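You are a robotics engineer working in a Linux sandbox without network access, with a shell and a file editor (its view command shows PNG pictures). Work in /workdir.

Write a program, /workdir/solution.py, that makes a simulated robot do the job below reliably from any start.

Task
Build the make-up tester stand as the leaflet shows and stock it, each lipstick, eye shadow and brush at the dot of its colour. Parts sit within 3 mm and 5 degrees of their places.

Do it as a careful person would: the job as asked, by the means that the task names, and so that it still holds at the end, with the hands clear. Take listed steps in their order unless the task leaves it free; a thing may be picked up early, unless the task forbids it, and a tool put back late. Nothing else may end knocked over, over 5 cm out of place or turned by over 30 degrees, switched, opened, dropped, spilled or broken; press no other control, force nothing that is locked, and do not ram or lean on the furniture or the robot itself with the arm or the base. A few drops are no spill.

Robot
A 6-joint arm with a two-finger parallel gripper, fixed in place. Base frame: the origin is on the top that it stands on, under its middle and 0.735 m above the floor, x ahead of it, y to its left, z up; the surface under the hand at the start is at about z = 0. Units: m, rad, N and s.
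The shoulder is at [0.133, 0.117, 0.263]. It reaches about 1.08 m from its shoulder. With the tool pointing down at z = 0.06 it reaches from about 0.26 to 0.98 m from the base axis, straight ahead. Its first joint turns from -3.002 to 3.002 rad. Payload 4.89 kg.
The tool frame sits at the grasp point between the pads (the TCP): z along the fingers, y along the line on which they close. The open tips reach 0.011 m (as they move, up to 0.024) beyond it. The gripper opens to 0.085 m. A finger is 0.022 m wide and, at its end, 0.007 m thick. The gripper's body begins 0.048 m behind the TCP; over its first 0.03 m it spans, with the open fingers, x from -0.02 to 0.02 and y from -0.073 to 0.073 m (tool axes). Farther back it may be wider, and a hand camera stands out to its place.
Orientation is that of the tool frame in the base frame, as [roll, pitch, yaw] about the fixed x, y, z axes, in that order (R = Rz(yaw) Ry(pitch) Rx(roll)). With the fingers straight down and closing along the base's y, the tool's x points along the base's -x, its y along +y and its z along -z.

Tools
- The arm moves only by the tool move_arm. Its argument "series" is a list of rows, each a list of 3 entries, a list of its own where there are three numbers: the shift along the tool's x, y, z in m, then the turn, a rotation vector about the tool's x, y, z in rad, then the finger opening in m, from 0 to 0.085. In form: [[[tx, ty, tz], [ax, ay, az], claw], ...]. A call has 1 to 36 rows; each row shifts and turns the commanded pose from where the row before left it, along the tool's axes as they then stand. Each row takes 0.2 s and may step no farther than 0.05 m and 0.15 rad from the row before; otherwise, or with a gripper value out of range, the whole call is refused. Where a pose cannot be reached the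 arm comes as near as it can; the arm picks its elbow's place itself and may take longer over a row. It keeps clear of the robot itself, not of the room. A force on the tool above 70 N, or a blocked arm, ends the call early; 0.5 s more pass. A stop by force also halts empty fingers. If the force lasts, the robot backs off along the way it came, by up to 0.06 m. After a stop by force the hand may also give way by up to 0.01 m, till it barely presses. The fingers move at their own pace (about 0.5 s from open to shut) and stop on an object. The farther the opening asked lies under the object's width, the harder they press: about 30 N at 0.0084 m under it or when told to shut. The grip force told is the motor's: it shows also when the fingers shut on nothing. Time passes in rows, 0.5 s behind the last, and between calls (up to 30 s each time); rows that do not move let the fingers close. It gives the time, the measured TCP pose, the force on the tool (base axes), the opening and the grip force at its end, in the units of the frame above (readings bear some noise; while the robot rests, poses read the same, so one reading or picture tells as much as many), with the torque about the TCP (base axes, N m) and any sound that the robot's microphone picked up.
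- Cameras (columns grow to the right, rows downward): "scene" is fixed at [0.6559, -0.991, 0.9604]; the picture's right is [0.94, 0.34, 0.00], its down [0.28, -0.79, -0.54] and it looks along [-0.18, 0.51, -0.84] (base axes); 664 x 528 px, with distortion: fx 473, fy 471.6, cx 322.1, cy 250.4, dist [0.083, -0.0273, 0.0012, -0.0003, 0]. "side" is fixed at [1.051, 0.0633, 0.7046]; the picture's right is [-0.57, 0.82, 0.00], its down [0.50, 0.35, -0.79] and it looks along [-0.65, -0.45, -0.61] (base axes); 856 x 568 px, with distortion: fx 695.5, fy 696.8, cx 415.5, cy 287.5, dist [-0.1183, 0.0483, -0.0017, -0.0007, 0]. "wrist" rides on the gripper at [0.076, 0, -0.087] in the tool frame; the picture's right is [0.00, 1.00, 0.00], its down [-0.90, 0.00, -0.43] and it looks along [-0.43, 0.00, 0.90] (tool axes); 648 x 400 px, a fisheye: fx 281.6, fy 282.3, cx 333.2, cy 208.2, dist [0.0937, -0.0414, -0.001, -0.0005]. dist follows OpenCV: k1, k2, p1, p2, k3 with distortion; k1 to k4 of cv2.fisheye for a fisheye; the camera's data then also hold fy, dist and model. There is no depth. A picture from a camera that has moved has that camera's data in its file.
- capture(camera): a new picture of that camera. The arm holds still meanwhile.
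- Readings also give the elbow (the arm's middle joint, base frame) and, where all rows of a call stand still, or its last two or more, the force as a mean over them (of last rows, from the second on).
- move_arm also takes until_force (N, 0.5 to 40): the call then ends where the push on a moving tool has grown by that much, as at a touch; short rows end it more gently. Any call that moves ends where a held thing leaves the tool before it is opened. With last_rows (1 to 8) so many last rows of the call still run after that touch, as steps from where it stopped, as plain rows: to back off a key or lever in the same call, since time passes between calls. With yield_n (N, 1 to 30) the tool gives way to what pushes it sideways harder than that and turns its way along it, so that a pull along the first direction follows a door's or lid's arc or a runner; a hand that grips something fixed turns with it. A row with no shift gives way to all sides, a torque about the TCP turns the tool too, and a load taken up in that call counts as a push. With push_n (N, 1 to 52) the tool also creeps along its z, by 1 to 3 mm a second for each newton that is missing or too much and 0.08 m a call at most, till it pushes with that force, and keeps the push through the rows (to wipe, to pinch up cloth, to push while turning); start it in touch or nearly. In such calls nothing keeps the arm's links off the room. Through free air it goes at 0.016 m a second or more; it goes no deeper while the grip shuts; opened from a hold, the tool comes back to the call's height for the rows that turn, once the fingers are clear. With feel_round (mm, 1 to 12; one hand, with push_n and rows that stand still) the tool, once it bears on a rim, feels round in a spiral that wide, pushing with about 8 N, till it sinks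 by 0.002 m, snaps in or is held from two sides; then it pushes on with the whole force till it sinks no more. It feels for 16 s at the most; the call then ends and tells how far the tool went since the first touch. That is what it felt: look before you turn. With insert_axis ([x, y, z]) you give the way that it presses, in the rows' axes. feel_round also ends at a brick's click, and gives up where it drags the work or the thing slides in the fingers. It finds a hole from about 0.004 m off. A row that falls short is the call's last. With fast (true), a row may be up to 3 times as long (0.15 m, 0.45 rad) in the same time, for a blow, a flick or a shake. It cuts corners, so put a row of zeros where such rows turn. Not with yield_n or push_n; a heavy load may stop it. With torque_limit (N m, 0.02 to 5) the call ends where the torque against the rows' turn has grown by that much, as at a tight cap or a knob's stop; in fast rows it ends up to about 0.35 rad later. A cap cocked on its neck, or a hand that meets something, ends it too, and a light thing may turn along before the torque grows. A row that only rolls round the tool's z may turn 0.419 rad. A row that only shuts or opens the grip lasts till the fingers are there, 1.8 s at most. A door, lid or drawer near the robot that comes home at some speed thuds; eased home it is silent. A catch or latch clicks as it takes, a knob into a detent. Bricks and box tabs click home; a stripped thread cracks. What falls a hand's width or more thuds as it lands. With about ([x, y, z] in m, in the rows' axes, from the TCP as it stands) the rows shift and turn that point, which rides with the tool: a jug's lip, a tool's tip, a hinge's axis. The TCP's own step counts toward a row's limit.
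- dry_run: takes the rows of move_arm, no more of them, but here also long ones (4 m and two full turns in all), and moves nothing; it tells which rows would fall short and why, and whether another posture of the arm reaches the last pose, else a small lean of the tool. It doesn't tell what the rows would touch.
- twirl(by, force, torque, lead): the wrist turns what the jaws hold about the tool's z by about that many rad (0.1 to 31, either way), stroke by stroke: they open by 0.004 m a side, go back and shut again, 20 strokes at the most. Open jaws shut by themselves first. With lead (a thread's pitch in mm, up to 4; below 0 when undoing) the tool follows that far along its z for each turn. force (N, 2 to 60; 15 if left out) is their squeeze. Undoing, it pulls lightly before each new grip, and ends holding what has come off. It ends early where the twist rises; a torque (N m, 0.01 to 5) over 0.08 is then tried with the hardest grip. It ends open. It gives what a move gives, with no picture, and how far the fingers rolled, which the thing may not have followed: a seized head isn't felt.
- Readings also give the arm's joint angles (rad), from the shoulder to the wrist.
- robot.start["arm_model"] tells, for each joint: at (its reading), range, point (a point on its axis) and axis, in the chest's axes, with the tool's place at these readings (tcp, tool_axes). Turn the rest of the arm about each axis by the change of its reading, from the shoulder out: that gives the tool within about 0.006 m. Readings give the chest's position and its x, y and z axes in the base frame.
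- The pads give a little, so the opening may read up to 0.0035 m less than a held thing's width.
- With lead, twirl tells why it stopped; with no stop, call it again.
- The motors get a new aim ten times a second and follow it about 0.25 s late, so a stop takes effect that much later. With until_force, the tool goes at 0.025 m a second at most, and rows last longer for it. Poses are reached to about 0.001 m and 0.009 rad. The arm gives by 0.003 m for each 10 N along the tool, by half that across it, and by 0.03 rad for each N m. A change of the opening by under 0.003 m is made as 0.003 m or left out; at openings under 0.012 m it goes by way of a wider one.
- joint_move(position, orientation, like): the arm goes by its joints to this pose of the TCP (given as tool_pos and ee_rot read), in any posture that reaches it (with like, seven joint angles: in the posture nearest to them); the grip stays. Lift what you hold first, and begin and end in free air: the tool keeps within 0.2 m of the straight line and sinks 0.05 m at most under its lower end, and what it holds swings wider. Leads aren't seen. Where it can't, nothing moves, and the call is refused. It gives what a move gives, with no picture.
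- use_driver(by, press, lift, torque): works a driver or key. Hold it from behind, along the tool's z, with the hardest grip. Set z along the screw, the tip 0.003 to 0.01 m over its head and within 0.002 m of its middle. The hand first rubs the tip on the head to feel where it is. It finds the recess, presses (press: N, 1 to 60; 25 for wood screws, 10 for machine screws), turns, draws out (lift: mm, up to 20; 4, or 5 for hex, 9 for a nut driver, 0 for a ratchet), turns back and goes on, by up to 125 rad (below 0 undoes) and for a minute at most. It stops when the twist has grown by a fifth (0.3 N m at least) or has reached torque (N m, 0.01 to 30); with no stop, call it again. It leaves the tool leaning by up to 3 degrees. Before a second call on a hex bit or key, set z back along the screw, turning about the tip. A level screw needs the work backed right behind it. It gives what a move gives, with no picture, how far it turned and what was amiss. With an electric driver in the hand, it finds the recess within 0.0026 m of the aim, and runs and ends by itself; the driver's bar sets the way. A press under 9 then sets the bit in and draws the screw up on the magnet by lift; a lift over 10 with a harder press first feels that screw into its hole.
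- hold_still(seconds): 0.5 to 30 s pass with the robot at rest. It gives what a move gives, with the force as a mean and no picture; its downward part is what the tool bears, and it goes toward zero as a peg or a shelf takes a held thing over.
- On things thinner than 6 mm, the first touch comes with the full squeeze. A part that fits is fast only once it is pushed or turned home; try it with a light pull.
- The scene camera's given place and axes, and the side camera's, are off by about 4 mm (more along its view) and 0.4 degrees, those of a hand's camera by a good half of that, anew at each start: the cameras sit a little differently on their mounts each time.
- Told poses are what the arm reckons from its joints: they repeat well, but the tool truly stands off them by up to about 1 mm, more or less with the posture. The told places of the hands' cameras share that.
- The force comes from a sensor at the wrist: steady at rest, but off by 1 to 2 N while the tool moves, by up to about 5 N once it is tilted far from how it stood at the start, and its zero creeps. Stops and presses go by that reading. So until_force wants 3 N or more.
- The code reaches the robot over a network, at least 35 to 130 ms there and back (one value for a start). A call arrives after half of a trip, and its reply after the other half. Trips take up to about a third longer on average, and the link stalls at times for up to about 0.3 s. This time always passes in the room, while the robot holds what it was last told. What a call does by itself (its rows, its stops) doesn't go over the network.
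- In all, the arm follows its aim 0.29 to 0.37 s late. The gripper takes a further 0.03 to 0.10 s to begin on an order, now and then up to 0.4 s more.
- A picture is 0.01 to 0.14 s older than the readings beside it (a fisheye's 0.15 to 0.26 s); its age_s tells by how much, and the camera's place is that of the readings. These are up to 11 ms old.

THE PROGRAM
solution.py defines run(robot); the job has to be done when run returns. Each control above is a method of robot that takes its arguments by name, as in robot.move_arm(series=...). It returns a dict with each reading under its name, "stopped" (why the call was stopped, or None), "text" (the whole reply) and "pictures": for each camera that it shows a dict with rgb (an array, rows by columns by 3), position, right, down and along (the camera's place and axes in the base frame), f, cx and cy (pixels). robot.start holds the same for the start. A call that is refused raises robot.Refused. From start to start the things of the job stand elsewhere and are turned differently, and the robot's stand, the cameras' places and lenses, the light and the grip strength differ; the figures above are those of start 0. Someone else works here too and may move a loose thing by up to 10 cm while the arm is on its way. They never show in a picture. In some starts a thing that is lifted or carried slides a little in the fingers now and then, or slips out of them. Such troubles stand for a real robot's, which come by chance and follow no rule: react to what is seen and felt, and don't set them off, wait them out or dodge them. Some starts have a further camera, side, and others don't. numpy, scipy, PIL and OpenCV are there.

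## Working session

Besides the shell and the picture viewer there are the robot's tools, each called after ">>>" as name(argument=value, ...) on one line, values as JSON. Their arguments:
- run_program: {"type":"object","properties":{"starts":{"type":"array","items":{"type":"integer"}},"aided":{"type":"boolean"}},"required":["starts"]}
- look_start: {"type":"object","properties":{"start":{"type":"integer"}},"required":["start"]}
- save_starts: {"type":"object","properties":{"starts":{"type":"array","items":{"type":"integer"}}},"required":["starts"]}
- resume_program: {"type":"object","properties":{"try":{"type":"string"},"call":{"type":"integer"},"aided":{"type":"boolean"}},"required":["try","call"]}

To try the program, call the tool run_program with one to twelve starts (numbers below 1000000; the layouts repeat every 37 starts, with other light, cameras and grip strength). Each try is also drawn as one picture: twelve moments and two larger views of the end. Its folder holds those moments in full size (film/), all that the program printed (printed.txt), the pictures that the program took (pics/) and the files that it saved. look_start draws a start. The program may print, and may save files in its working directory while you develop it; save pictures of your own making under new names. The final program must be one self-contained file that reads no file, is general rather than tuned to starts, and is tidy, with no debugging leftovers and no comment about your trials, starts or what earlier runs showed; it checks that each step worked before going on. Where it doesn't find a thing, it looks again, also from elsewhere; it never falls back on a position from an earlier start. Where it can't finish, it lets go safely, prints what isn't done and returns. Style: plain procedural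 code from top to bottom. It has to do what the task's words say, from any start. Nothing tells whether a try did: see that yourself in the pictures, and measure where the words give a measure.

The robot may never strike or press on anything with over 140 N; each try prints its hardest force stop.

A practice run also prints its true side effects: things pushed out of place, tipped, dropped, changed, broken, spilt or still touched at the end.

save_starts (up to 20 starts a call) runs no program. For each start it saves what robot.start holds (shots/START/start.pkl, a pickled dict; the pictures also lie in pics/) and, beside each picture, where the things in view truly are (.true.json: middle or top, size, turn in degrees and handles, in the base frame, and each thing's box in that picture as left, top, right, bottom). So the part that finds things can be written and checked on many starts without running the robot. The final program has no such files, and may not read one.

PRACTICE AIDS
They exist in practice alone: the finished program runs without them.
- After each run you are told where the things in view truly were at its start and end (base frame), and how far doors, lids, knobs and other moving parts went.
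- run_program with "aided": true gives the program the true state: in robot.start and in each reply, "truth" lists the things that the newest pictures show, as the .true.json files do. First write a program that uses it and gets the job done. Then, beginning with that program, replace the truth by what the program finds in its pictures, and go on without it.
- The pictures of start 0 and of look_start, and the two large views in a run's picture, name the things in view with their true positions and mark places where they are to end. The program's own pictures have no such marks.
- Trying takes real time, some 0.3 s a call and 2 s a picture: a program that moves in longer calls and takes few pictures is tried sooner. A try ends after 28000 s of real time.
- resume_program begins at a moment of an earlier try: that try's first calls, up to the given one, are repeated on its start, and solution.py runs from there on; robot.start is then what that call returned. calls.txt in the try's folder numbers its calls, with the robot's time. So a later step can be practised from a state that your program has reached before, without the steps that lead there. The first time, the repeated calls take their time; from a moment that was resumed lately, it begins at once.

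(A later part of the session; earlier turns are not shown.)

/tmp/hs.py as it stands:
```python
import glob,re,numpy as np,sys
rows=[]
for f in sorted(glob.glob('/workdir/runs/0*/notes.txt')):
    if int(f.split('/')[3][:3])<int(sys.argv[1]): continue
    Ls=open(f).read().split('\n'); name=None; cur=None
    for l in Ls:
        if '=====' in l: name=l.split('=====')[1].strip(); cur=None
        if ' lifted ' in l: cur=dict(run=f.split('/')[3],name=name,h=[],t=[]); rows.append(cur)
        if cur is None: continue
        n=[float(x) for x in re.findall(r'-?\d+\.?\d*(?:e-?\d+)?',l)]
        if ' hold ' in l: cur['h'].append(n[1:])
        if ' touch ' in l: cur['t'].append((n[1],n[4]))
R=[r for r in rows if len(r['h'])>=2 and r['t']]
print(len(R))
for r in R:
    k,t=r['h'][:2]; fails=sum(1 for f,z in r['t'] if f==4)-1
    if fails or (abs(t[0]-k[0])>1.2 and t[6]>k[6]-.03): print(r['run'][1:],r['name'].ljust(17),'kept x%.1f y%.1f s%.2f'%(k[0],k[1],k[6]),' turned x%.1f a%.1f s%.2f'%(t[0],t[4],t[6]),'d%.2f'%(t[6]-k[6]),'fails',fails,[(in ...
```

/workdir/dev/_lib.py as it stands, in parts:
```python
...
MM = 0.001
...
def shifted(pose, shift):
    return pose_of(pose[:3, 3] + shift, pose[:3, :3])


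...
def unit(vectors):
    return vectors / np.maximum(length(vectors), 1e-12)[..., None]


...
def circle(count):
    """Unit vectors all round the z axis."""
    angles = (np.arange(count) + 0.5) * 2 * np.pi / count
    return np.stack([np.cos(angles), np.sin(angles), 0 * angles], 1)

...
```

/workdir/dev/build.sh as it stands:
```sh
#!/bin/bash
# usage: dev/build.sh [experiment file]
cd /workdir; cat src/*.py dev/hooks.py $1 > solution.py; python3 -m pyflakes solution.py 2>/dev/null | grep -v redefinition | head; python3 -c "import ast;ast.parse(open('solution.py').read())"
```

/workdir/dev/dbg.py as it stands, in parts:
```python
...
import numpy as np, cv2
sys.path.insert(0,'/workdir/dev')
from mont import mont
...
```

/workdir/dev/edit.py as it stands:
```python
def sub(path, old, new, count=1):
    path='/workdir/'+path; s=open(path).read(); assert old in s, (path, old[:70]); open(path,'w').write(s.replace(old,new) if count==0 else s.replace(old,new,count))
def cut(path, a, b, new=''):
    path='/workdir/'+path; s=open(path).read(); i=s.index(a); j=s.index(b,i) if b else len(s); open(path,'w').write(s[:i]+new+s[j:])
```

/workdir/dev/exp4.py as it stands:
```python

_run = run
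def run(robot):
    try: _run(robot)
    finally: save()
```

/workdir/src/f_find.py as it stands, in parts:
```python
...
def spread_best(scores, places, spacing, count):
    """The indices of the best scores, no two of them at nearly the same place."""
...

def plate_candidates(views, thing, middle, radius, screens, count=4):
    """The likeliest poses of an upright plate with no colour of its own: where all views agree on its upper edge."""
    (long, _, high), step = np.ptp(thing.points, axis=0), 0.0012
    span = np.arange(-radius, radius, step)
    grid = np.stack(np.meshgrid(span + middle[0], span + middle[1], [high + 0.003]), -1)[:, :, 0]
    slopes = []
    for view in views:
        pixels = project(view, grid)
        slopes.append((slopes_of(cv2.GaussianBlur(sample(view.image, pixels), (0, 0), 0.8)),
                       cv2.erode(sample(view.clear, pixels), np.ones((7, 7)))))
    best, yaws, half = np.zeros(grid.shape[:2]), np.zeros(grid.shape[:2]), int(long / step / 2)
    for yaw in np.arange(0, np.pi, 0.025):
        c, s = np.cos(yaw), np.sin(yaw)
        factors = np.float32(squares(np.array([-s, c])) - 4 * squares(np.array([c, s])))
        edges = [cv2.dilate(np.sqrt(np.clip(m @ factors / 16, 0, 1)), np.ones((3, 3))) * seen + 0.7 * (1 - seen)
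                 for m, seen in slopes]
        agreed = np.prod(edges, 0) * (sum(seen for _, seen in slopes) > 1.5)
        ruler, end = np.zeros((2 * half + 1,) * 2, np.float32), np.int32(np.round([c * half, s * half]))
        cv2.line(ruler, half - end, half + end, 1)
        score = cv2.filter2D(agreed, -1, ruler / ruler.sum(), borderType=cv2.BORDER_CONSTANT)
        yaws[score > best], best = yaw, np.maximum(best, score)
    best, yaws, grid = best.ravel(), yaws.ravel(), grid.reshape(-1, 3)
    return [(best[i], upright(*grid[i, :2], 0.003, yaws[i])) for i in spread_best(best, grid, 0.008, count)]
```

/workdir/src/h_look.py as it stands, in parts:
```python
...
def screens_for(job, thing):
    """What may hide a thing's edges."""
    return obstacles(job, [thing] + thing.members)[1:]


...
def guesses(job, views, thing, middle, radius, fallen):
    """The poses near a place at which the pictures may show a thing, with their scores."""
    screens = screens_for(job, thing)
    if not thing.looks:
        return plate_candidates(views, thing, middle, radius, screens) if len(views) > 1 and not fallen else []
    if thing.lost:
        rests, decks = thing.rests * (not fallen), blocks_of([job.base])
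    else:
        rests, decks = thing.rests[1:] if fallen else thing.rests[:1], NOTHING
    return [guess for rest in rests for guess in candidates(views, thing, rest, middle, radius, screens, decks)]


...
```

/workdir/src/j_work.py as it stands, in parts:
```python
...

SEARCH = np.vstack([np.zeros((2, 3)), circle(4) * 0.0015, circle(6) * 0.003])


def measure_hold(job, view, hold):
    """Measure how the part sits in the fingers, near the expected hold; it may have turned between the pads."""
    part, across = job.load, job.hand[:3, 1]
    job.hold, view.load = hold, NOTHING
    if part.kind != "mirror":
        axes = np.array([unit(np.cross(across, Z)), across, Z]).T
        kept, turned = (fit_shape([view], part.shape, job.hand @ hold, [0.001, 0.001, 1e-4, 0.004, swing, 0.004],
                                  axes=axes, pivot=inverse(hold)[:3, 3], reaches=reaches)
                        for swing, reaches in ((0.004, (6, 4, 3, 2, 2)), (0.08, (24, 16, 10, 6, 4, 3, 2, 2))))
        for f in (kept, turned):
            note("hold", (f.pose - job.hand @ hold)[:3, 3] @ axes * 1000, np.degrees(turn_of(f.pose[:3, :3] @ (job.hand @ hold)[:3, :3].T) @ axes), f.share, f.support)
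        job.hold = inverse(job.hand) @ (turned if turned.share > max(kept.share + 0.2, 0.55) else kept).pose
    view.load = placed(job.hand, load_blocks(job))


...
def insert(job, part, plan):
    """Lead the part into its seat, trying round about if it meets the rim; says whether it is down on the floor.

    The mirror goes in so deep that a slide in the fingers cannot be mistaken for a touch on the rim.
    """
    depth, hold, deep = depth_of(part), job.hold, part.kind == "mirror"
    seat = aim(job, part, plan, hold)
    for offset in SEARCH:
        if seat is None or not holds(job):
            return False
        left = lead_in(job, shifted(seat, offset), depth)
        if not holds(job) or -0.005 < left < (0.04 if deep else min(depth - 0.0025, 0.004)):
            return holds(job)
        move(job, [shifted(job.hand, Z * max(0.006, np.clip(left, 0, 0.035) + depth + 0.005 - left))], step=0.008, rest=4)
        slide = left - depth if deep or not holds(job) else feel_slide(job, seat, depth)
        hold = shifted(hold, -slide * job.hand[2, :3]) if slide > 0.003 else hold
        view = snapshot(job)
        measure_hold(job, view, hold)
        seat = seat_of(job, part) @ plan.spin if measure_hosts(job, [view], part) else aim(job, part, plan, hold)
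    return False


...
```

View /workdir/v/a.png

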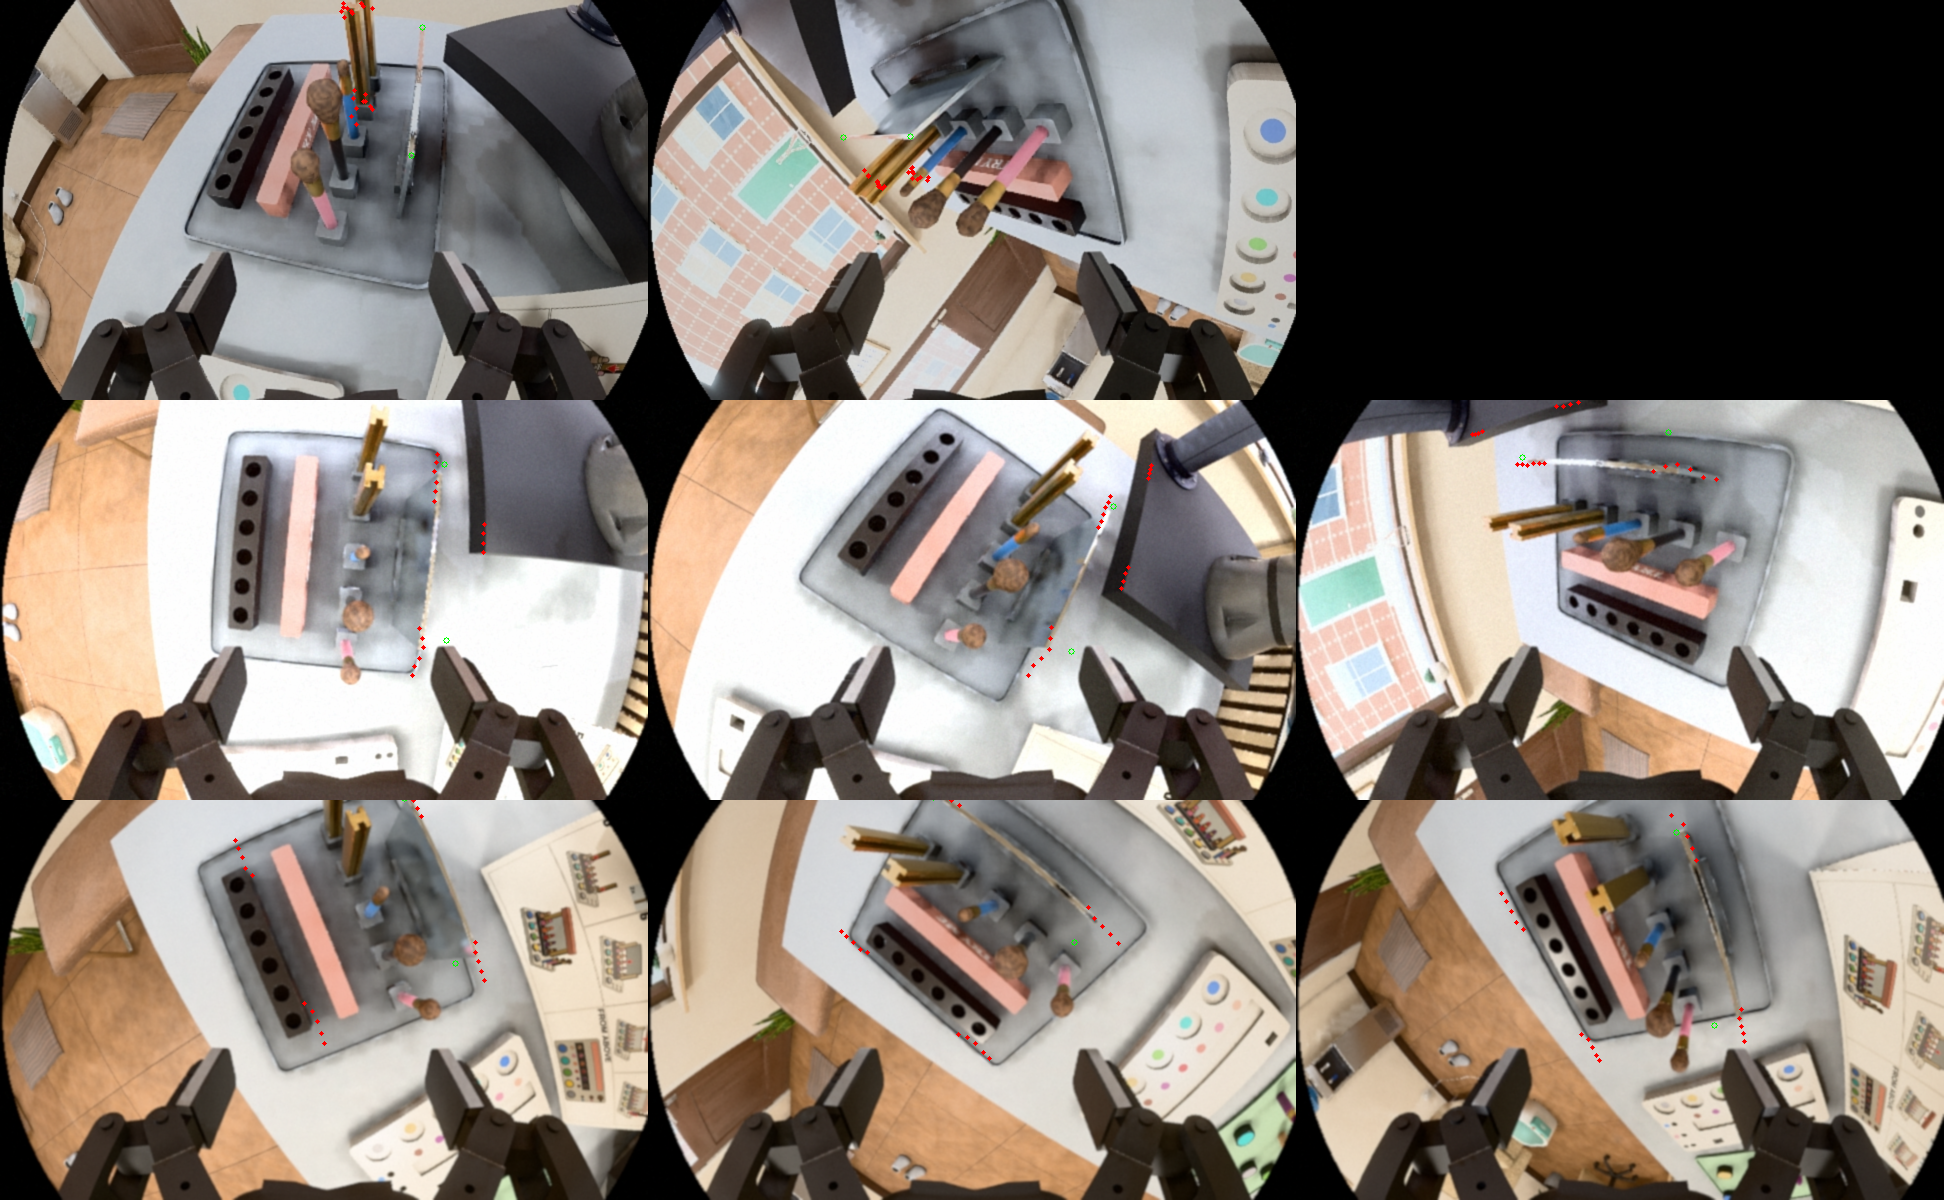

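```bash
cd /workdir/dev; cat > /tmp/ed.py <<'E'
import sys; sys.path.insert(0,'/workdir/dev')
from edit import *
sub('src/f_find.py','def plate_candidates(views, thing, middle, radius, screens, count=4):','def plate_candidates(views, thing, middle, radius, count=20):')
sub('src/f_find.py','spread_best(best, grid, 0.008, count)]','spread_best(best, grid, 0.01, count)]')
sub('src/h_look.py','''    screens = screens_for(job, thing)
    if not thing.looks:
        return plate_candidates(views, thing, middle, radius, screens) if len(views) > 1 and not fallen else []
''','''    if not thing.looks:
        return plate_candidates(views, thing, middle, radius) if len(views) > 1 and not fallen else []
    screens = screens_for(job, thing)
''')
sub('src/j_work.py','SEARCH = np.vstack([np.zeros((2, 3)), circle(4) * 0.0015, circle(6) * 0.003])',
'''# Where to try again, in millimetres: along the pads, where the hold is least certain, and across them.
SEARCH = [(0, 0), (0, 0), (2, 0), (-2, 0), (4, 0), (-4, 0), (0, 1.5), (0, -1.5), *product((2, -2), (2, -2))]


def level_axes(hand):
    """Along the pads on the level, across them, and up."""
    return np.array([unit(np.cross(hand[:3, 1], Z)), hand[:3, 1], Z]).T''')
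sub('src/j_work.py','''def measure_hold(job, view, hold):
    """Measure how the part sits in the fingers, near the expected hold; it may have turned between the pads."""
    part, across = job.load, job.hand[:3, 1]
''','''def measure_hold(job, view, hold, doubt):
    """Measure how the part sits in the fingers, near the expected hold.

    It is taken to have turned between the pads if that fits better by more than the doubt.
    """
    part, axes = job.load, level_axes(job.hand)
''')
sub('src/j_work.py','''        axes = np.array([unit(np.cross(across, Z)), across, Z]).T
''','')
sub('src/j_work.py','turned.share > max(kept.share + 0.2, 0.55)','turned.share > kept.share + doubt')
sub('src/j_work.py','''        measure_hold(job, view, hold)
        if measure_hosts''','''        measure_hold(job, view, hold, 0.09)
        if measure_hosts''')
sub('src/j_work.py','''        measure_hold(job, view, hold)
        seat =''','''        measure_hold(job, view, hold, 0.03)
        seat =''')
sub('src/j_work.py','''    for offset in SEARCH:''','''    for along, across in SEARCH:''')
sub('src/j_work.py','shifted(seat, offset), depth)','shifted(seat, level_axes(job.hand) @ (along, across, 0) * MM), depth)')
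E
python3 /tmp/ed.py; cd ..; python3 /tmp/hs.py 13 | cut -c1-170
```

```text
319
13_start39 pink lipstick     kept x-0.6 y0.2 s0.66  turned x-0.2 a0.0 s0.65 d-0.02 fails 1 [(4, 12.9), (4, 0.1)]
13_start39 brown lipstick    kept x-0.2 y0.0 s0.62  turned x-0.5 a0.0 s0.63 d0.01 fails 1 [(4, 12.5), (4, -0.2)]
13_start39 right post        kept x-1.1 y-0.1 s0.62  turned x-3.2 a1.5 s0.78 d0.17 fails 1 [(4, 17.1), (4, 16.9), (12, -7.9)]
13_start39 header            kept x0.3 y-0.6 s0.60  turned x-2.1 a3.6 s0.63 d0.03 fails 0 [(4, 0.2)]
13_start39 blush brush       kept x-0.1 y-0.2 s0.51  turned x1.7 a-1.6 s0.31 d-0.20 fails 1 [(4, 16.7), (4, 0.4)]
13_start39 bronzer brush     kept x0.7 y0.6 s0.44  turned x-0.5 a0.5 s0.58 d0.14 fails 1 [(4, 19.9), (4, -0.3)]
13_start39 bronzer brush     kept x0.0 y-0.1 s0.38  turned x5.7 a-5.6 s0.54 d0.15 fails 1 [(4, 17.8), (4, 1.6), (12, 1.6)]
13_start41 riser             kept x0.8 y-0.8 s0.57  turned x0.7 a-0.2 s0.67 d0.10 fails 1 [(4, 5.2), (4, 0.0)]
13_start41 pink lipstick     kept x-1.2 y-1.1 s0.71  turned x-0.5 a0.3 s0.67 d-0.04 fails 1 [(4, 13.0), (4, 0.3)]
13_start42 brown lipstick    kept x-1.6 y-0.1 s0.76  turned x-1.5 a0.7 s0.78 d0.01 fails 1 [(4, 12.3), (4, 13.3)]
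13_start42 left post         kept x-1.1 y-0.8 s0.80  turned x-7.2 a3.3 s0.81 d0.02 fails 1 [(4, 15.8), (4, 15.5), (12, 0.1)]
13_start42 blush brush       kept x0.1 y-0.3 s0.46  turned x-1.2 a0.9 s0.46 d0.00 fails 0 [(4, 15.3), (12, 0.2)]
13_start43 brown lipstick    kept x0.1 y0.1 s0.51  turned x-1.2 a0.7 s0.67 d0.17 fails 1 [(4, 12.5), (4, 0.0)]
13_start43 left post         kept x-0.6 y0.6 s0.75  turned x-4.2 a1.9 s0.74 d-0.00 fails 0 [(4, -0.4)]
13_start43 right post        kept x-0.4 y0.2 s0.48  turned x-4.8 a2.4 s0.59 d0.11 fails 6 [(4, 21.8), (4, 21.6), (4, 20.5)]
13_start46 grey eye shadow   kept x0.7 y0.4 s0.71  turned x0.8 a-0.1 s0.72 d0.01 fails 1 [(4, 3.9), (4, 0.1)]
13_start46 right post        kept x-0.7 y0.3 s0.69  turned x-2.0 a1.1 s0.76 d0.06 fails 1 [(4, 18.6), (4, 0.8)]
13_start50 beige lipstick    kept x1.5 y-0.2 s0.78  turned x0.9 a-0.2 s0.76 d-0.02 fails 1 [(4, 13.1), (4, 0.7)]
13_start50 orange lipstick   kept x0.4 y-0.5 s0.54  turned x1.2 a-0.5 s0.74 d0.20 fails 1 [(4, 13.4), (4, 13.8), (12, 1.7)]
13_start52 pink lipstick     kept x0.9 y-0.6 s0.69  turned x0.5 a-0.0 s0.64 d-0.06 fails 1 [(4, 12.8), (4, 0.6)]
13_start52 brown lipstick    kept x0.4 y0.2 s0.59  turned x-0.9 a1.0 s0.74 d0.14 fails 0 [(4, 0.3)]
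13_start52 green eye shadow  kept x0.1 y0.0 s0.66  turned x1.0 a-0.4 s0.77 d0.11 fails 1 [(4, 3.9), (4, 0.1)]
13_start52 right post        kept x-1.2 y-0.9 s0.60  turned x-7.7 a3.7 s0.65 d0.04 fails 0 [(4, 15.4), (12, -0.3)]
13_start52 header            kept x0.5 y-0.9 s0.65  turned x-1.9 a3.4 s0.67 d0.01 fails 0 [(4, -0.0)]
13_start53 brown lipstick    kept x0.1 y0.5 s0.62  turned x-1.2 a1.6 s0.64 d0.02 fails 0 [(4, -0.5)]
13_start53 left post         kept x0.4 y0.9 s0.68  turned x-4.9 a2.5 s0.71 d0.02 fails 0 [(4, 1.2)]
13_start53 right post        kept x1.0 y0.5 s0.57  turned x-4.2 a2.0 s0.65 d0.08 fails 0 [(4, -0.1)]
13_start53 eye brush         kept x0.1 y-0.9 s0.30  turned x-6.6 a2.2 s0.40 d0.10 fails 1 [(4, 18.4), (4, 15.4), (12, 0.3)]
14_start1 pink lipstick     kept x0.3 y0.7 s0.47  turned x0.9 a-0.5 s0.49 d0.02 fails 2 [(4, 13.4), (4, 15.6), (4, 13.0)]
14_start1 orange lipstick   kept x-0.6 y-0.5 s0.31  turned x-2.8 a2.2 s0.32 d0.00 fails 1 [(4, 32.5), (4, -1.2)]
14_start1 header            kept x0.0 y0.8 s0.49  turned x1.2 a-1.7 s0.54 d0.05 fails 0 [(4, 0.6)]
14_start1 blush brush       kept x-0.1 y0.1 s0.80  turned x2.2 a-2.0 s0.93 d0.12 fails 6 [(4, 17.7), (4, 18.2), (4, 17.7)]
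14_start1 eye brush         kept x0.5 y-0.0 s0.31  turned x-2.3 a1.8 s0.35 d0.04 fails 0 [(4, -0.3)]
14_start43 header            kept x-0.0 y0.4 s0.86  turned x-0.1 a0.2 s0.87 d0.00 fails 23 [(4, 12.7), (4, 13.0), (4, 9.7)]
14_start43 header            kept x-0.4 y-0.5 s0.67  turned x1.5 a-0.6 s0.69 d0.02 fails 0 [(4, -0.2)]
14_start43 blush brush       kept x-0.4 y0.6 s0.72  turned x1.3 a-1.5 s0.87 d0.15 fails 2 [(4, 16.9), (4, 18.9), (4, 0.8)]
14_start50 bronzer brush     kept x0.5 y-0.0 s0.31  turned x8.6 a-5.3 s0.40 d0.08 fails 4 [(4, 17.8), (4, 18.0), (4, 17.8)]
14_start50 blush brush       kept x-0.2 y0.4 s0.55  turned x3.9 a-3.7 s0.61 d0.06 fails 12 [(4, 18.5), (4, 18.6), (4, 18.6)]
14_start50 eye brush         kept x0.6 y0.8 s0.52  turned x-3.2 a2.6 s0.50 d-0.01 fails 0 [(4, 12.7), (12, 0.6)]
14_start52 pink lipstick     kept x0.9 y-0.5 s0.71  turned x0.8 a0.3 s0.71 d-0.00 fails 2 [(4, 12.7), (12, 12.5), (4, 15.1)]
14_start52 eye brush         kept x0.7 y-0.1 s0.37  turned x-2.9 a2.4 s0.38 d0.01 fails 0 [(4, -0.2)]
16_start39 left post         kept x0.9 y-0.9 s0.67  turned x-0.4 a0.6 s0.71 d0.04 fails 0 [(4, -0.4)]
16_start39 eye brush         kept x-0.1 y-0.5 s0.20  turned x-3.8 a2.5 s0.32 d0.12 fails 0 [(4, 15.5), (12, -0.0)]
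16_start42 right post        kept x-0.4 y-0.5 s0.69  turned x-3.3 a1.6 s0.73 d0.04 fails 0 [(4, 15.7), (12, -0.5)]
16_start42 bronzer brush     kept x-0.1 y0.3 s0.49  turned x-3.2 a2.9 s0.67 d0.18 fails 22 [(4, 17.5), (4, 18.5), (4, 17.6)]
```

```bash
cd /workdir/dev; cat > /tmp/ed.py <<'E'
import sys; sys.path.insert(0,'/workdir/dev')
from edit import *
sub('src/j_work.py','SEARCH = [(0, 0), (0, 0), (2, 0), (-2, 0), (4, 0), (-4, 0), (0, 1.5), (0, -1.5), *product((2, -2), (2, -2))]',
'SEARCH = [(0, 0)] * 3 + [(2, 0), (-2, 0), (0, 1.5), (0, -1.5), (4, 0), (-4, 0), *product((2.5, -2.5), (2, -2))]')
sub('src/j_work.py','measure_hold(job, view, hold, 0.03)','measure_hold(job, view, hold, np.inf if attempt else 0.03)')
sub('src/j_work.py','for along, across in SEARCH:','for attempt, (along, across) in enumerate(SEARCH):')
E
python3 /tmp/ed.py; cd ..; dev/build.sh dev/exp4.py; cd dev; (SEED=1 OMP_NUM_THREADS=1 timeout 2500 python3 ps.py > /tmp/ps1.txt 2>&1 &) ; cat ps.py | head -70
```

```text
# offline planning check on all layouts with true poses
from why import *
import multiprocessing as mp
def setup(s,seed=0):
    rng=np.random.default_rng(s*100+seed); job=start_job(Fake(s,L)); T=truth(s); c=lambda t:np.array(t.get('middle') or t.get('centre'))
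    yaw=lambda t:np.radians(t.get('yaw',t.get('turn',0)))
    f=f'/tmp/leaf{s}.pkl'
    if not os.path.exists(f): find_from_afar(job,job.leaflet); pickle.dump(job.leaflet.pose,open(f,'wb'))
    job.leaflet.pose=pickle.load(open(f,'rb'))
    b=T['tester stand base']; settle(job,job.base,upright(*c(b)[:2],0,yaw(b)))
    B=np.array([c(T[n+' brush']) for n in('eye','bronzer','blush')]); u=unit((B[2]-B[0])*(1,1,0)); ry=np.arctan2(u[1],u[0]); fr=upright(*B[1,:2],.004,ry)
    for t in job.parts:
        n={'riser':'lipstick riser'}.get(t.name,t.name)
        if n in T:
            m=c(T[n]); p=upright(*m[:2],max(0,m[2]-t.points[:,2].max()/2),yaw(T[n]) if t.period else 0)
            if t.kind=='lipstick' and m[2]<.02: p=upright(m[0]-.035,m[1],0,0)@t.rests[1]
        else: p=fr@upright(*np.array({'left post':(-105,0),'right post':(-155,0),'mirror':(-49.5,58),'header':(-54,-63)}[n])*MM,0)
        if seed: p=shifted(p,rng.normal(0,.001,3)*(1,1,.5))
        settle(job,t,p)
    if in_shoulders_way(job,job.leaflet.pose):
        p=place_aside(job,[])
        if p is not None:
            pl=plan_carry(job,job.leaflet,p,0); job.gap=.03
            if pl is None: print(s,'NO leaflet plan')
            elif route(job,job.hand,backed(job.leaflet.pose@pl.tool,.06)) is None: print(s,'no leaflet way')
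            job.leaflet.pose=p
    return job
def step(job,t):
    plan=plan_carry(job,t,seat_of(job,t),depth_of(t))
    if plan is None: return 'NOPLAN'
    start=backed(t.pose@plan.tool,stand_off(t,np.eye(4),plan.tool)); job.gap=max(plan.opening,.05); msg=''
    if side_view(job,start,middle_of(t)) is None: msg+='noside '
    job.gap=plan.opening
    if not travel(job,start): return 'NOWAY-take'
    g=t.pose@plan.tool; move(job,[g,shifted(g,Z*GRIPS[t.kind][3]*MM)],gap=plan.width-.009); job.load,job.hold=t,inverse(plan.tool)
    seat=seat_of(job,t)@plan.spin
    L['holds']=lambda job:True
    if not carry_over(job,seat,depth_of(t)): job.load=None; return 'NOWAY-put'
    if height_over(job,seat)<depth_of(t)+.03: msg+='low '
    move(job,[held_over(job,seat,0)]); t.done=True; let_go(job,plan.release)
    if side_view(job,job.hand,middle_of(t)) is None: msg+='noside2 '
    return msg+(f'{plan.cost:.1f}' if plan.cost>2 else '')
def one(s):
    t0=time.time(); L['snapshot']=lambda job:True; job=setup(s,int(os.environ.get('SEED',0))); out=[]
    def P():
        for k in dict.fromkeys(t.kind for t in job.parts):
            g=[t for t in job.parts if t.kind==k]
            yield from best_order(job,g) if k in os.environ.get('KINDS',k) else g
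    for t in P():
        if t.kind not in os.environ.get('KINDS',t.kind): r='skip'
        else:
            r=step(job,t)
            if r: out.append(t.name+':'+r)
        if not t.done: t.done=True; settle(job,t,seat_of(job,t)); job.hand=job.robot.H=hand_pose(job.robot.start)
    return s,round(time.time()-t0),out
if __name__=='__main__':
    for s,t,o in mp.Pool(2).imap(one,[int(a) for a in sys.argv[1:]] or range(37)):
        if o: print(s,f'{t}s',*o,flush=True)
```

>>> run_program(starts=[53,55,56,57,58,59])

```text
start 53: the program ran to its end; ended at 822 s after 409 calls; force stops 0; side effects: none; picture: runs/017_start53/film.png
truly, at the start (base frame, m): tester stand base middle [0.379, -0.463, 0.012], turned 173.0 degrees; lipstick riser middle [0.468, -0.746, 0.018], turned 101.0 degrees; beige lipstick middle [0.311, -0.169, 0.04], turned -88.0 degrees; pink lipstick middle [0.267, -0.224, 0.04], turned -45.0 degrees; orange lipstick middle [0.34, -0.12, 0.04], turned 90.0 degrees; red lipstick middle [0.253, -0.306, 0.04], turned -70.0 degrees; purple lipstick middle [0.352, -0.252, 0.04], turned 126.0 degrees; brown lipstick middle [0.227, -0.162, 0.036], turned 57.0 degrees; blue eye shadow middle [0.433, -0.133, 0.013], turned -139.0 degrees; teal eye shadow middle [0.405, -0.27, 0.013], turned 90.0 degrees; green eye shadow middle [0.396, -0.067, 0.013], turned 157.0 degrees; yellow eye shadow middle [0.463, -0.23, 0.013], turned 90.0 degrees; grey eye shadow middle [0.405, -0.19, 0.013], turned 90.0 degrees; bronzer brush middle [0.336, -0.716, 0.071], turned 101.0 degrees; blush brush middle [0.326, -0.667, 0.067], turned 101.0 degrees; eye brush middle [0.346, -0.765, 0.062], turned 101.0 degrees
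truly, at the end (base frame, m): tester stand base middle [0.379, -0.463, 0.012], turned 173.0 degrees; lipstick riser middle [0.401, -0.474, 0.031], turned -7.0 degrees; beige lipstick middle [0.482, -0.484, 0.066], turned -50.0 degrees; pink lipstick middle [0.45, -0.48, 0.066], turned -51.0 degrees; orange lipstick middle [0.417, -0.476, 0.066], turned 83.0 degrees; red lipstick middle [0.384, -0.473, 0.066], turned -78.0 degrees; purple lipstick middle [0.351, -0.469, 0.066], turned 134.0 degrees; brown lipstick middle [0.319, -0.464, 0.066], turned 80.0 degrees; blue eye shadow middle [0.487, -0.42, 0.026], turned -101.0 degrees; teal eye shadow middle [0.437, -0.413, 0.026], turned -172.0 degrees; green eye shadow middle [0.386, -0.407, 0.026], turned -105.0 degrees; yellow eye shadow middle [0.335, -0.401, 0.026], turned 128.0 degrees; grey eye shadow middle [0.285, -0.396, 0.026], turned 23.0 degrees; bronzer brush middle [0.263, -0.512, 0.072], turned 5.0 degrees; blush brush middle [0.267, -0.476, 0.068], turned 125.0 degrees; eye brush middle [0.271, -0.44, 0.063], turned 94.0 degrees
The stand is built and stocked.

start 55: the program ran to its end; ended at 918 s after 445 calls; force stops 0; side effects: none; picture: runs/017_start55/film.png
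truly, at the start (base frame, m): tester stand base middle [0.53, -0.034, 0.012], turned 38.0 degrees; lipstick riser middle [0.337, -0.343, 0.018], turned 38.0 degrees; beige lipstick middle [0.712, 0.252, 0.04], turned -42.0 degrees; pink lipstick middle [0.668, 0.265, 0.04], turned 45.0 degrees; orange lipstick middle [0.757, 0.276, 0.04], turned 45.0 degrees; red lipstick middle [0.609, 0.285, 0.036], turned 16.0 degrees; purple lipstick middle [0.637, 0.135, 0.04], turned 165.0 degrees; brown lipstick middle [0.738, 0.355, 0.04], turned -149.0 degrees; blue eye shadow middle [0.832, 0.175, 0.013], turned 134.0 degrees; teal eye shadow middle [0.697, 0.124, 0.013], turned 45.0 degrees; green eye shadow middle [0.824, 0.269, 0.013], turned 169.0 degrees; yellow eye shadow middle [0.8, 0.11, 0.013], turned 21.0 degrees; grey eye shadow middle [0.757, 0.217, 0.013], turned -34.0 degrees; bronzer brush middle [0.305, -0.212, 0.071], turned 38.0 degrees; blush brush middle [0.345, -0.182, 0.067], turned 38.0 degrees; eye brush middle [0.266, -0.243, 0.062], turned 38.0 degrees
truly, at the end (base frame, m): tester stand base middle [0.53, -0.034, 0.012], turned 38.0 degrees; lipstick riser middle [0.508, -0.041, 0.031], turned 38.0 degrees; beige lipstick middle [0.443, -0.091, 0.066], turned -5.0 degrees; pink lipstick middle [0.469, -0.071, 0.066], turned 83.0 degrees; orange lipstick middle [0.496, -0.051, 0.066], turned 83.0 degrees; red lipstick middle [0.522, -0.03, 0.066], turned 54.0 degrees; purple lipstick middle [0.547, -0.011, 0.066], turned -157.0 degrees; brown lipstick middle [0.574, 0.01, 0.066], turned -111.0 degrees; blue eye shadow middle [0.483, -0.141, 0.026], turned -143.0 degrees; teal eye shadow middle [0.523, -0.109, 0.026], turned -7.0 degrees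; green eye shadow middle [0.564, -0.078, 0.026], turned 117.0 degrees; yellow eye shadow middle [0.604, -0.047, 0.026], turned 13.0 degrees; grey eye shadow middle [0.645, -0.016, 0.026], turned 4.0 degrees; bronzer brush middle [0.579, 0.083, 0.072], turned -104.0 degrees; blush brush middle [0.601, 0.054, 0.068], turned 60.0 degrees; eye brush middle [0.623, 0.025, 0.063], turned 105.0 degrees
The stand is built and stocked.

start 56: the program ran to its end; ended at 916 s after 454 calls; force stops 0; side effects: none; picture: runs/017_start56/film.png
truly, at the start (base frame, m): tester stand base middle [0.563, -0.066, 0.012], turned 99.0 degrees; lipstick riser middle [0.343, -0.326, 0.018], turned 37.0 degrees; beige lipstick middle [0.691, 0.234, 0.04], turned 14.0 degrees; pink lipstick middle [0.622, 0.303, 0.036], turned -90.0 degrees; orange lipstick middle [0.756, 0.276, 0.04], turned 45.0 degrees; red lipstick middle [0.53, 0.201, 0.036], turned -118.0 degrees; purple lipstick middle [0.665, 0.206, 0.04], turned 24.0 degrees; brown lipstick middle [0.684, 0.365, 0.036], turned 138.0 degrees; blue eye shadow middle [0.841, 0.188, 0.013], turned -5.0 degrees; teal eye shadow middle [0.656, 0.128, 0.013], turned 171.0 degrees; green eye shadow middle [0.809, 0.263, 0.013], turned 10.0 degrees; yellow eye shadow middle [0.776, 0.087, 0.013], turned -38.0 degrees; grey eye shadow middle [0.76, 0.205, 0.013], turned -113.0 degrees; bronzer brush middle [0.312, -0.195, 0.071], turned 37.0 degrees; blush brush middle [0.351, -0.165, 0.067], turned 37.0 degrees; eye brush middle [0.272, -0.226, 0.062], turned 37.0 degrees
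truly, at the end (base frame, m): tester stand base middle [0.563, -0.066, 0.012], turned 99.0 degrees; lipstick riser middle [0.558, -0.089, 0.031], turned 99.0 degrees; beige lipstick middle [0.571, -0.17, 0.066], turned -112.0 degrees; pink lipstick middle [0.566, -0.138, 0.066], turned -171.0 degrees; orange lipstick middle [0.56, -0.105, 0.066], turned 144.0 degrees; red lipstick middle [0.555, -0.072, 0.066], turned -64.0 degrees; purple lipstick middle [0.55, -0.04, 0.066], turned 78.0 degrees; brown lipstick middle [0.545, -0.007, 0.066], turned 177.0 degrees; blue eye shadow middle [0.635, -0.158, 0.026], turned -175.0 degrees; teal eye shadow middle [0.626, -0.108, 0.026], turned -164.0 degrees; green eye shadow middle [0.618, -0.057, 0.026], turned -26.0 degrees; yellow eye shadow middle [0.61, -0.007, 0.026], turned -14.0 degrees; grey eye shadow middle [0.601, 0.043, 0.026], turned -89.0 degrees; bronzer brush middle [0.483, 0.032, 0.072], turned 167.0 degrees; blush brush middle [0.519, 0.039, 0.068], turned 111.0 degrees; eye brush middle [0.555, 0.044, 0.063], turned 92.0 degrees
The stand is built and stocked.

start 57: the program ran to its end; ended at 953 s after 465 calls; force stops 0; side effects: none; picture: runs/017_start57/film.png
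truly, at the start (base frame, m): tester stand base middle [0.537, -0.01, 0.012], turned -33.0 degrees; lipstick riser middle [0.358, -0.289, 0.018], turned 51.0 degrees; beige lipstick middle [0.74, 0.245, 0.04], turned -47.0 degrees; pink lipstick middle [0.656, 0.286, 0.04], turned 146.0 degrees; orange lipstick middle [0.757, 0.276, 0.04], turned 45.0 degrees; red lipstick middle [0.614, 0.244, 0.04], turned -22.0 degrees; purple lipstick middle [0.658, 0.177, 0.04], turned 45.0 degrees; brown lipstick middle [0.716, 0.392, 0.036], turned 56.0 degrees; blue eye shadow middle [0.843, 0.175, 0.013], turned -90.0 degrees; teal eye shadow middle [0.671, 0.121, 0.013], turned -80.0 degrees; green eye shadow middle [0.81, 0.237, 0.013], turned 45.0 degrees; yellow eye shadow middle [0.775, 0.105, 0.013], turned 56.0 degrees; grey eye shadow middle [0.753, 0.18, 0.013], turned 45.0 degrees; bronzer brush middle [0.297, -0.169, 0.071], turned 51.0 degrees; blush brush middle [0.329, -0.13, 0.067], turned 51.0 degrees; eye brush middle [0.266, -0.208, 0.062], turned 51.0 degrees
truly, at the end (base frame, m): tester stand base middle [0.537, -0.01, 0.012], turned -33.0 degrees; lipstick riser middle [0.523, 0.008, 0.031], turned -33.0 degrees; beige lipstick middle [0.454, 0.054, 0.066], turned -126.0 degrees; pink lipstick middle [0.481, 0.035, 0.066], turned 113.0 degrees; orange lipstick middle [0.51, 0.017, 0.066], turned 12.0 degrees; red lipstick middle [0.537, -0.001, 0.066], turned -56.0 degrees; purple lipstick middle [0.564, -0.019, 0.066], turned 12.0 degrees; brown lipstick middle [0.592, -0.037, 0.066], turned 23.0 degrees; blue eye shadow middle [0.42, -0.001, 0.026], turned -78.0 degrees; teal eye shadow middle [0.463, -0.029, 0.026], turned -158.0 degrees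; green eye shadow middle [0.506, -0.058, 0.026], turned 95.0 degrees; yellow eye shadow middle [0.549, -0.085, 0.026], turned -22.0 degrees; grey eye shadow middle [0.592, -0.113, 0.026], turned 12.0 degrees; bronzer brush middle [0.663, -0.019, 0.072], turned 48.0 degrees; blush brush middle [0.643, -0.049, 0.068], turned -59.0 degrees; eye brush middle [0.623, -0.079, 0.063], turned 48.0 degrees
The stand is built and stocked.

start 58: the program ran to its end; ended at 897 s after 443 calls; force stops 0; side effects: none; picture: runs/017_start58/film.png
truly, at the start (base frame, m): tester stand base middle [0.601, 0.044, 0.012], turned -52.0 degrees; lipstick riser middle [0.45, -0.217, 0.018], turned 41.0 degrees; beige lipstick middle [0.778, 0.297, 0.04], turned 45.0 degrees; pink lipstick middle [0.675, 0.356, 0.036], turned -36.0 degrees; orange lipstick middle [0.827, 0.346, 0.04], turned 45.0 degrees; red lipstick middle [0.689, 0.286, 0.04], turned 45.0 degrees; purple lipstick middle [0.704, 0.232, 0.04], turned -79.0 degrees; brown lipstick middle [0.846, 0.399, 0.04], turned -72.0 degrees; blue eye shadow middle [0.893, 0.238, 0.013], turned 45.0 degrees; teal eye shadow middle [0.767, 0.194, 0.013], turned 45.0 degrees; green eye shadow middle [0.88, 0.308, 0.013], turned 45.0 degrees; yellow eye shadow middle [0.841, 0.169, 0.013], turned 75.0 degrees; grey eye shadow middle [0.793, 0.249, 0.013], turned 47.0 degrees; bronzer brush middle [0.411, -0.088, 0.071], turned 41.0 degrees; blush brush middle [0.449, -0.055, 0.067], turned 41.0 degrees; eye brush middle [0.374, -0.121, 0.062], turned 41.0 degrees
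truly, at the end (base frame, m): tester stand base middle [0.601, 0.044, 0.012], turned -52.0 degrees; lipstick riser middle [0.594, 0.067, 0.031], turned 128.0 degrees; beige lipstick middle [0.544, 0.132, 0.066], turned -68.0 degrees; pink lipstick middle [0.564, 0.106, 0.066], turned 26.0 degrees; orange lipstick middle [0.585, 0.079, 0.066], turned -37.0 degrees; red lipstick middle [0.605, 0.053, 0.066], turned 82.0 degrees; purple lipstick middle [0.625, 0.027, 0.066], turned -26.0 degrees; brown lipstick middle [0.645, 0.002, 0.066], turned -125.0 degrees; blue eye shadow middle [0.494, 0.091, 0.026], turned 38.0 degrees; teal eye shadow middle [0.525, 0.051, 0.026], turned 114.0 degrees; green eye shadow middle [0.557, 0.01, 0.026], turned 82.0 degrees; yellow eye shadow middle [0.588, -0.03, 0.026], turned 157.0 degrees; grey eye shadow middle [0.618, -0.071, 0.026], turned -5.0 degrees; bronzer brush middle [0.717, -0.004, 0.072], turned 63.0 degrees; blush brush middle [0.689, -0.026, 0.068], turned -146.0 degrees; eye brush middle [0.66, -0.048, 0.063], turned -14.0 degrees
The stand is built and stocked.

start 59: the program ran to its end; ended at 891 s after 443 calls; force stops 0; side effects: none; picture: runs/017_start59/film.png
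truly, at the start (base frame, m): tester stand base middle [0.407, -0.456, 0.012], turned -172.0 degrees; lipstick riser middle [0.468, -0.783, 0.018], turned 76.0 degrees; beige lipstick middle [0.363, -0.159, 0.04], turned -20.0 degrees; pink lipstick middle [0.261, -0.121, 0.04], turned 103.0 degrees; orange lipstick middle [0.345, -0.098, 0.04], turned 169.0 degrees; red lipstick middle [0.229, -0.282, 0.036], turned -100.0 degrees; purple lipstick middle [0.363, -0.212, 0.04], turned -87.0 degrees; brown lipstick middle [0.264, -0.044, 0.04], turned 42.0 degrees; blue eye shadow middle [0.471, -0.107, 0.013], turned 88.0 degrees; teal eye shadow middle [0.41, -0.226, 0.013], turned 88.0 degrees; green eye shadow middle [0.405, -0.051, 0.013], turned 61.0 degrees; yellow eye shadow middle [0.469, -0.187, 0.013], turned 88.0 degrees; grey eye shadow middle [0.421, -0.136, 0.013], turned 176.0 degrees; bronzer brush middle [0.362, -0.699, 0.071], turned 76.0 degrees; blush brush middle [0.374, -0.651, 0.067], turned 76.0 degrees; eye brush middle [0.35, -0.748, 0.062], turned 76.0 degrees
truly, at the end (base frame, m): tester stand base middle [0.407, -0.456, 0.012], turned -172.0 degrees; lipstick riser middle [0.429, -0.461, 0.031], turned 8.0 degrees; beige lipstick middle [0.511, -0.449, 0.066], turned -146.0 degrees; pink lipstick middle [0.478, -0.455, 0.066], turned -24.0 degrees; orange lipstick middle [0.445, -0.459, 0.066], turned -168.0 degrees; red lipstick middle [0.413, -0.464, 0.066], turned 13.0 degrees; purple lipstick middle [0.381, -0.468, 0.066], turned -79.0 degrees; brown lipstick middle [0.348, -0.474, 0.066], turned 65.0 degrees; blue eye shadow middle [0.5, -0.387, 0.026], turned -14.0 degrees; teal eye shadow middle [0.45, -0.394, 0.026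], turned 51.0 degrees; green eye shadow middle [0.399, -0.401, 0.026], turned -21.0 degrees; yellow eye shadow middle [0.348, -0.409, 0.026], turned -8.0 degrees; grey eye shadow middle [0.298, -0.416, 0.026], turned -176.0 degrees; bronzer brush middle [0.308, -0.536, 0.072], turned -51.0 degrees; blush brush middle [0.301, -0.498, 0.068], turned -81.0 degrees; eye brush middle [0.297, -0.462, 0.063], turned 9.0 degrees
The stand is built and stocked.
```

```bash
cd /workdir; cat /tmp/ps1.txt; for r in runs/017*; do echo "== $r"; grep -E "DROP|STOPPED|SHORT|slide|detour|no plan|no way|unseen|leans|neighbour|visit" $r/notes.txt | cut -c1-140; done; ls runs/017_start53/film; cat dev/mont.py
```

```text
1 15s pink lipstick:3.3
6 18s mirror:3.8
8 24s bronzer brush:2.1
16 54s blush brush:2.3 bronzer brush:2.3
26 33s blush brush:2.4
== runs/017_start53
  22.5 visit [0.3684, -0.2091, 0.0]
  42.0 visit [0.4058, -0.8009, 0.0]
== runs/017_start55
  57.5 visit [0.691, 0.2576, 0.0]
  78.4 visit [0.3067, -0.2712, 0.0]
  99.6 visit [0.8064, 0.124, 0.0]
 652.8 SHORT (np.float64(0.0046486568941271076), np.float64(0.004519804358788663)) [-1.684, -0.297, 0.0, 2.773, 2.32, 1.356, 0.773] t: 652.8
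 653.7 SHORT (np.float64(0.00873315585928952), np.float64(0.004519804358788663)) [-1.684, -0.298, 0.0, 2.773, 2.32, 1.356, 0.773] t: 653.7 t
 904.8 SHORT (np.float64(0.005533534132902773), np.float64(0.003162277541583239)) [0.803, -0.119, 0.0, 2.196, 1.766, 2.096, 0.155] t: 904.8 
 908.3 SHORT (np.float64(0.005637871478828404), np.float64(0.008466680185771425)) [0.857, -0.112, 0.0, 2.093, 1.642, 2.073, 0.211] t: 908.3 
== runs/017_start56
  57.1 visit [0.6757, 0.2497, 0.0]
  76.1 visit [0.2815, -0.2813, 0.0]
  95.9 visit [0.7711, 0.0907, 0.0]
 117.7 SHORT (np.float64(0.003561508197435846), np.float64(0.005405309890079682)) [-1.025, 0.389, 0.0, 2.119, 2.506, 1.569, -1.672] t: 117.7
 143.8 slide 15.9331
 368.7 SHORT (np.float64(0.0031520208619062713), np.float64(0.0035744610730927954)) [-0.293, 0.291, 0.0, 2.19, 2.487, 1.576, -2.025] t: 368.
== runs/017_start57
  55.1 visit [0.7038, 0.2747, 0.0]
  73.9 visit [0.2789, -0.2413, 0.0]
 354.4 slide 5.4316
 532.3 visit [0.7589, 0.1808, 0.0]
 888.8 slide 1.5096
== runs/017_start58
  54.6 visit [0.7323, 0.2979, 0.0]
  74.1 visit [0.3984, -0.1635, 0.0]
== runs/017_start59
  23.8 visit [0.3968, -0.7532, 0.0]
  41.2 visit [0.3976, -0.1826, 0.0]
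 102.9 slide 3.3773
 360.3 STOPPED stopped in row 7: the held thing left the tool; the commanded pose is now the measured one
 360.3 DROP blue eye shadow [0.4888, -0.1583, 0.0976]
 361.6 visit [0.4875, -0.156, 0.0]
00_0s.png
01_32s.png
02_67s.png
03_106s.png
04_141s.png
05_202s.png
06_257s.png
07_358s.png
08_446s.png
09_620s.png
10_732s.png
11_822s.png
import sys,cv2,numpy as np
def mont(files,out,cols=3,w=None,labels=None):
    ims=[cv2.imread(f) if isinstance(f,str) else f for f in files]
    if w: ims=[cv2.resize(i,(w,int(i.shape[0]*w/i.shape[1])),interpolation=cv2.INTER_AREA if w<i.shape[1] else cv2.INTER_CUBIC) for i in ims]
    H=max(i.shape[0] for i in ims);W=max(i.shape[1] for i in ims)
    rows=(len(ims)+cols-1)//cols
    M=np.zeros((rows*H,cols*W,3),np.uint8)
    for k,i in enumerate(ims):
        if i.ndim==2: i=cv2.cvtColor(i,cv2.COLOR_GRAY2BGR)
        i=i.copy()
        if labels: cv2.putText(i,str(labels[k]),(4,16),0,0.55,(0,0,0),3);cv2.putText(i,str(labels[k]),(4,16),0,0.55,(0,255,255),1)
        M[k//cols*H:k//cols*H+i.shape[0],k%cols*W:k%cols*W+i.shape[1]]=i
    cv2.imwrite(out,M)
if __name__=='__main__':
    mont(sys.argv[4:],sys.argv[1],int(sys.argv[2]),int(sys.argv[3]) or None,[f.split('/')[-1][:-4] for f in sys.argv[4:]])
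```

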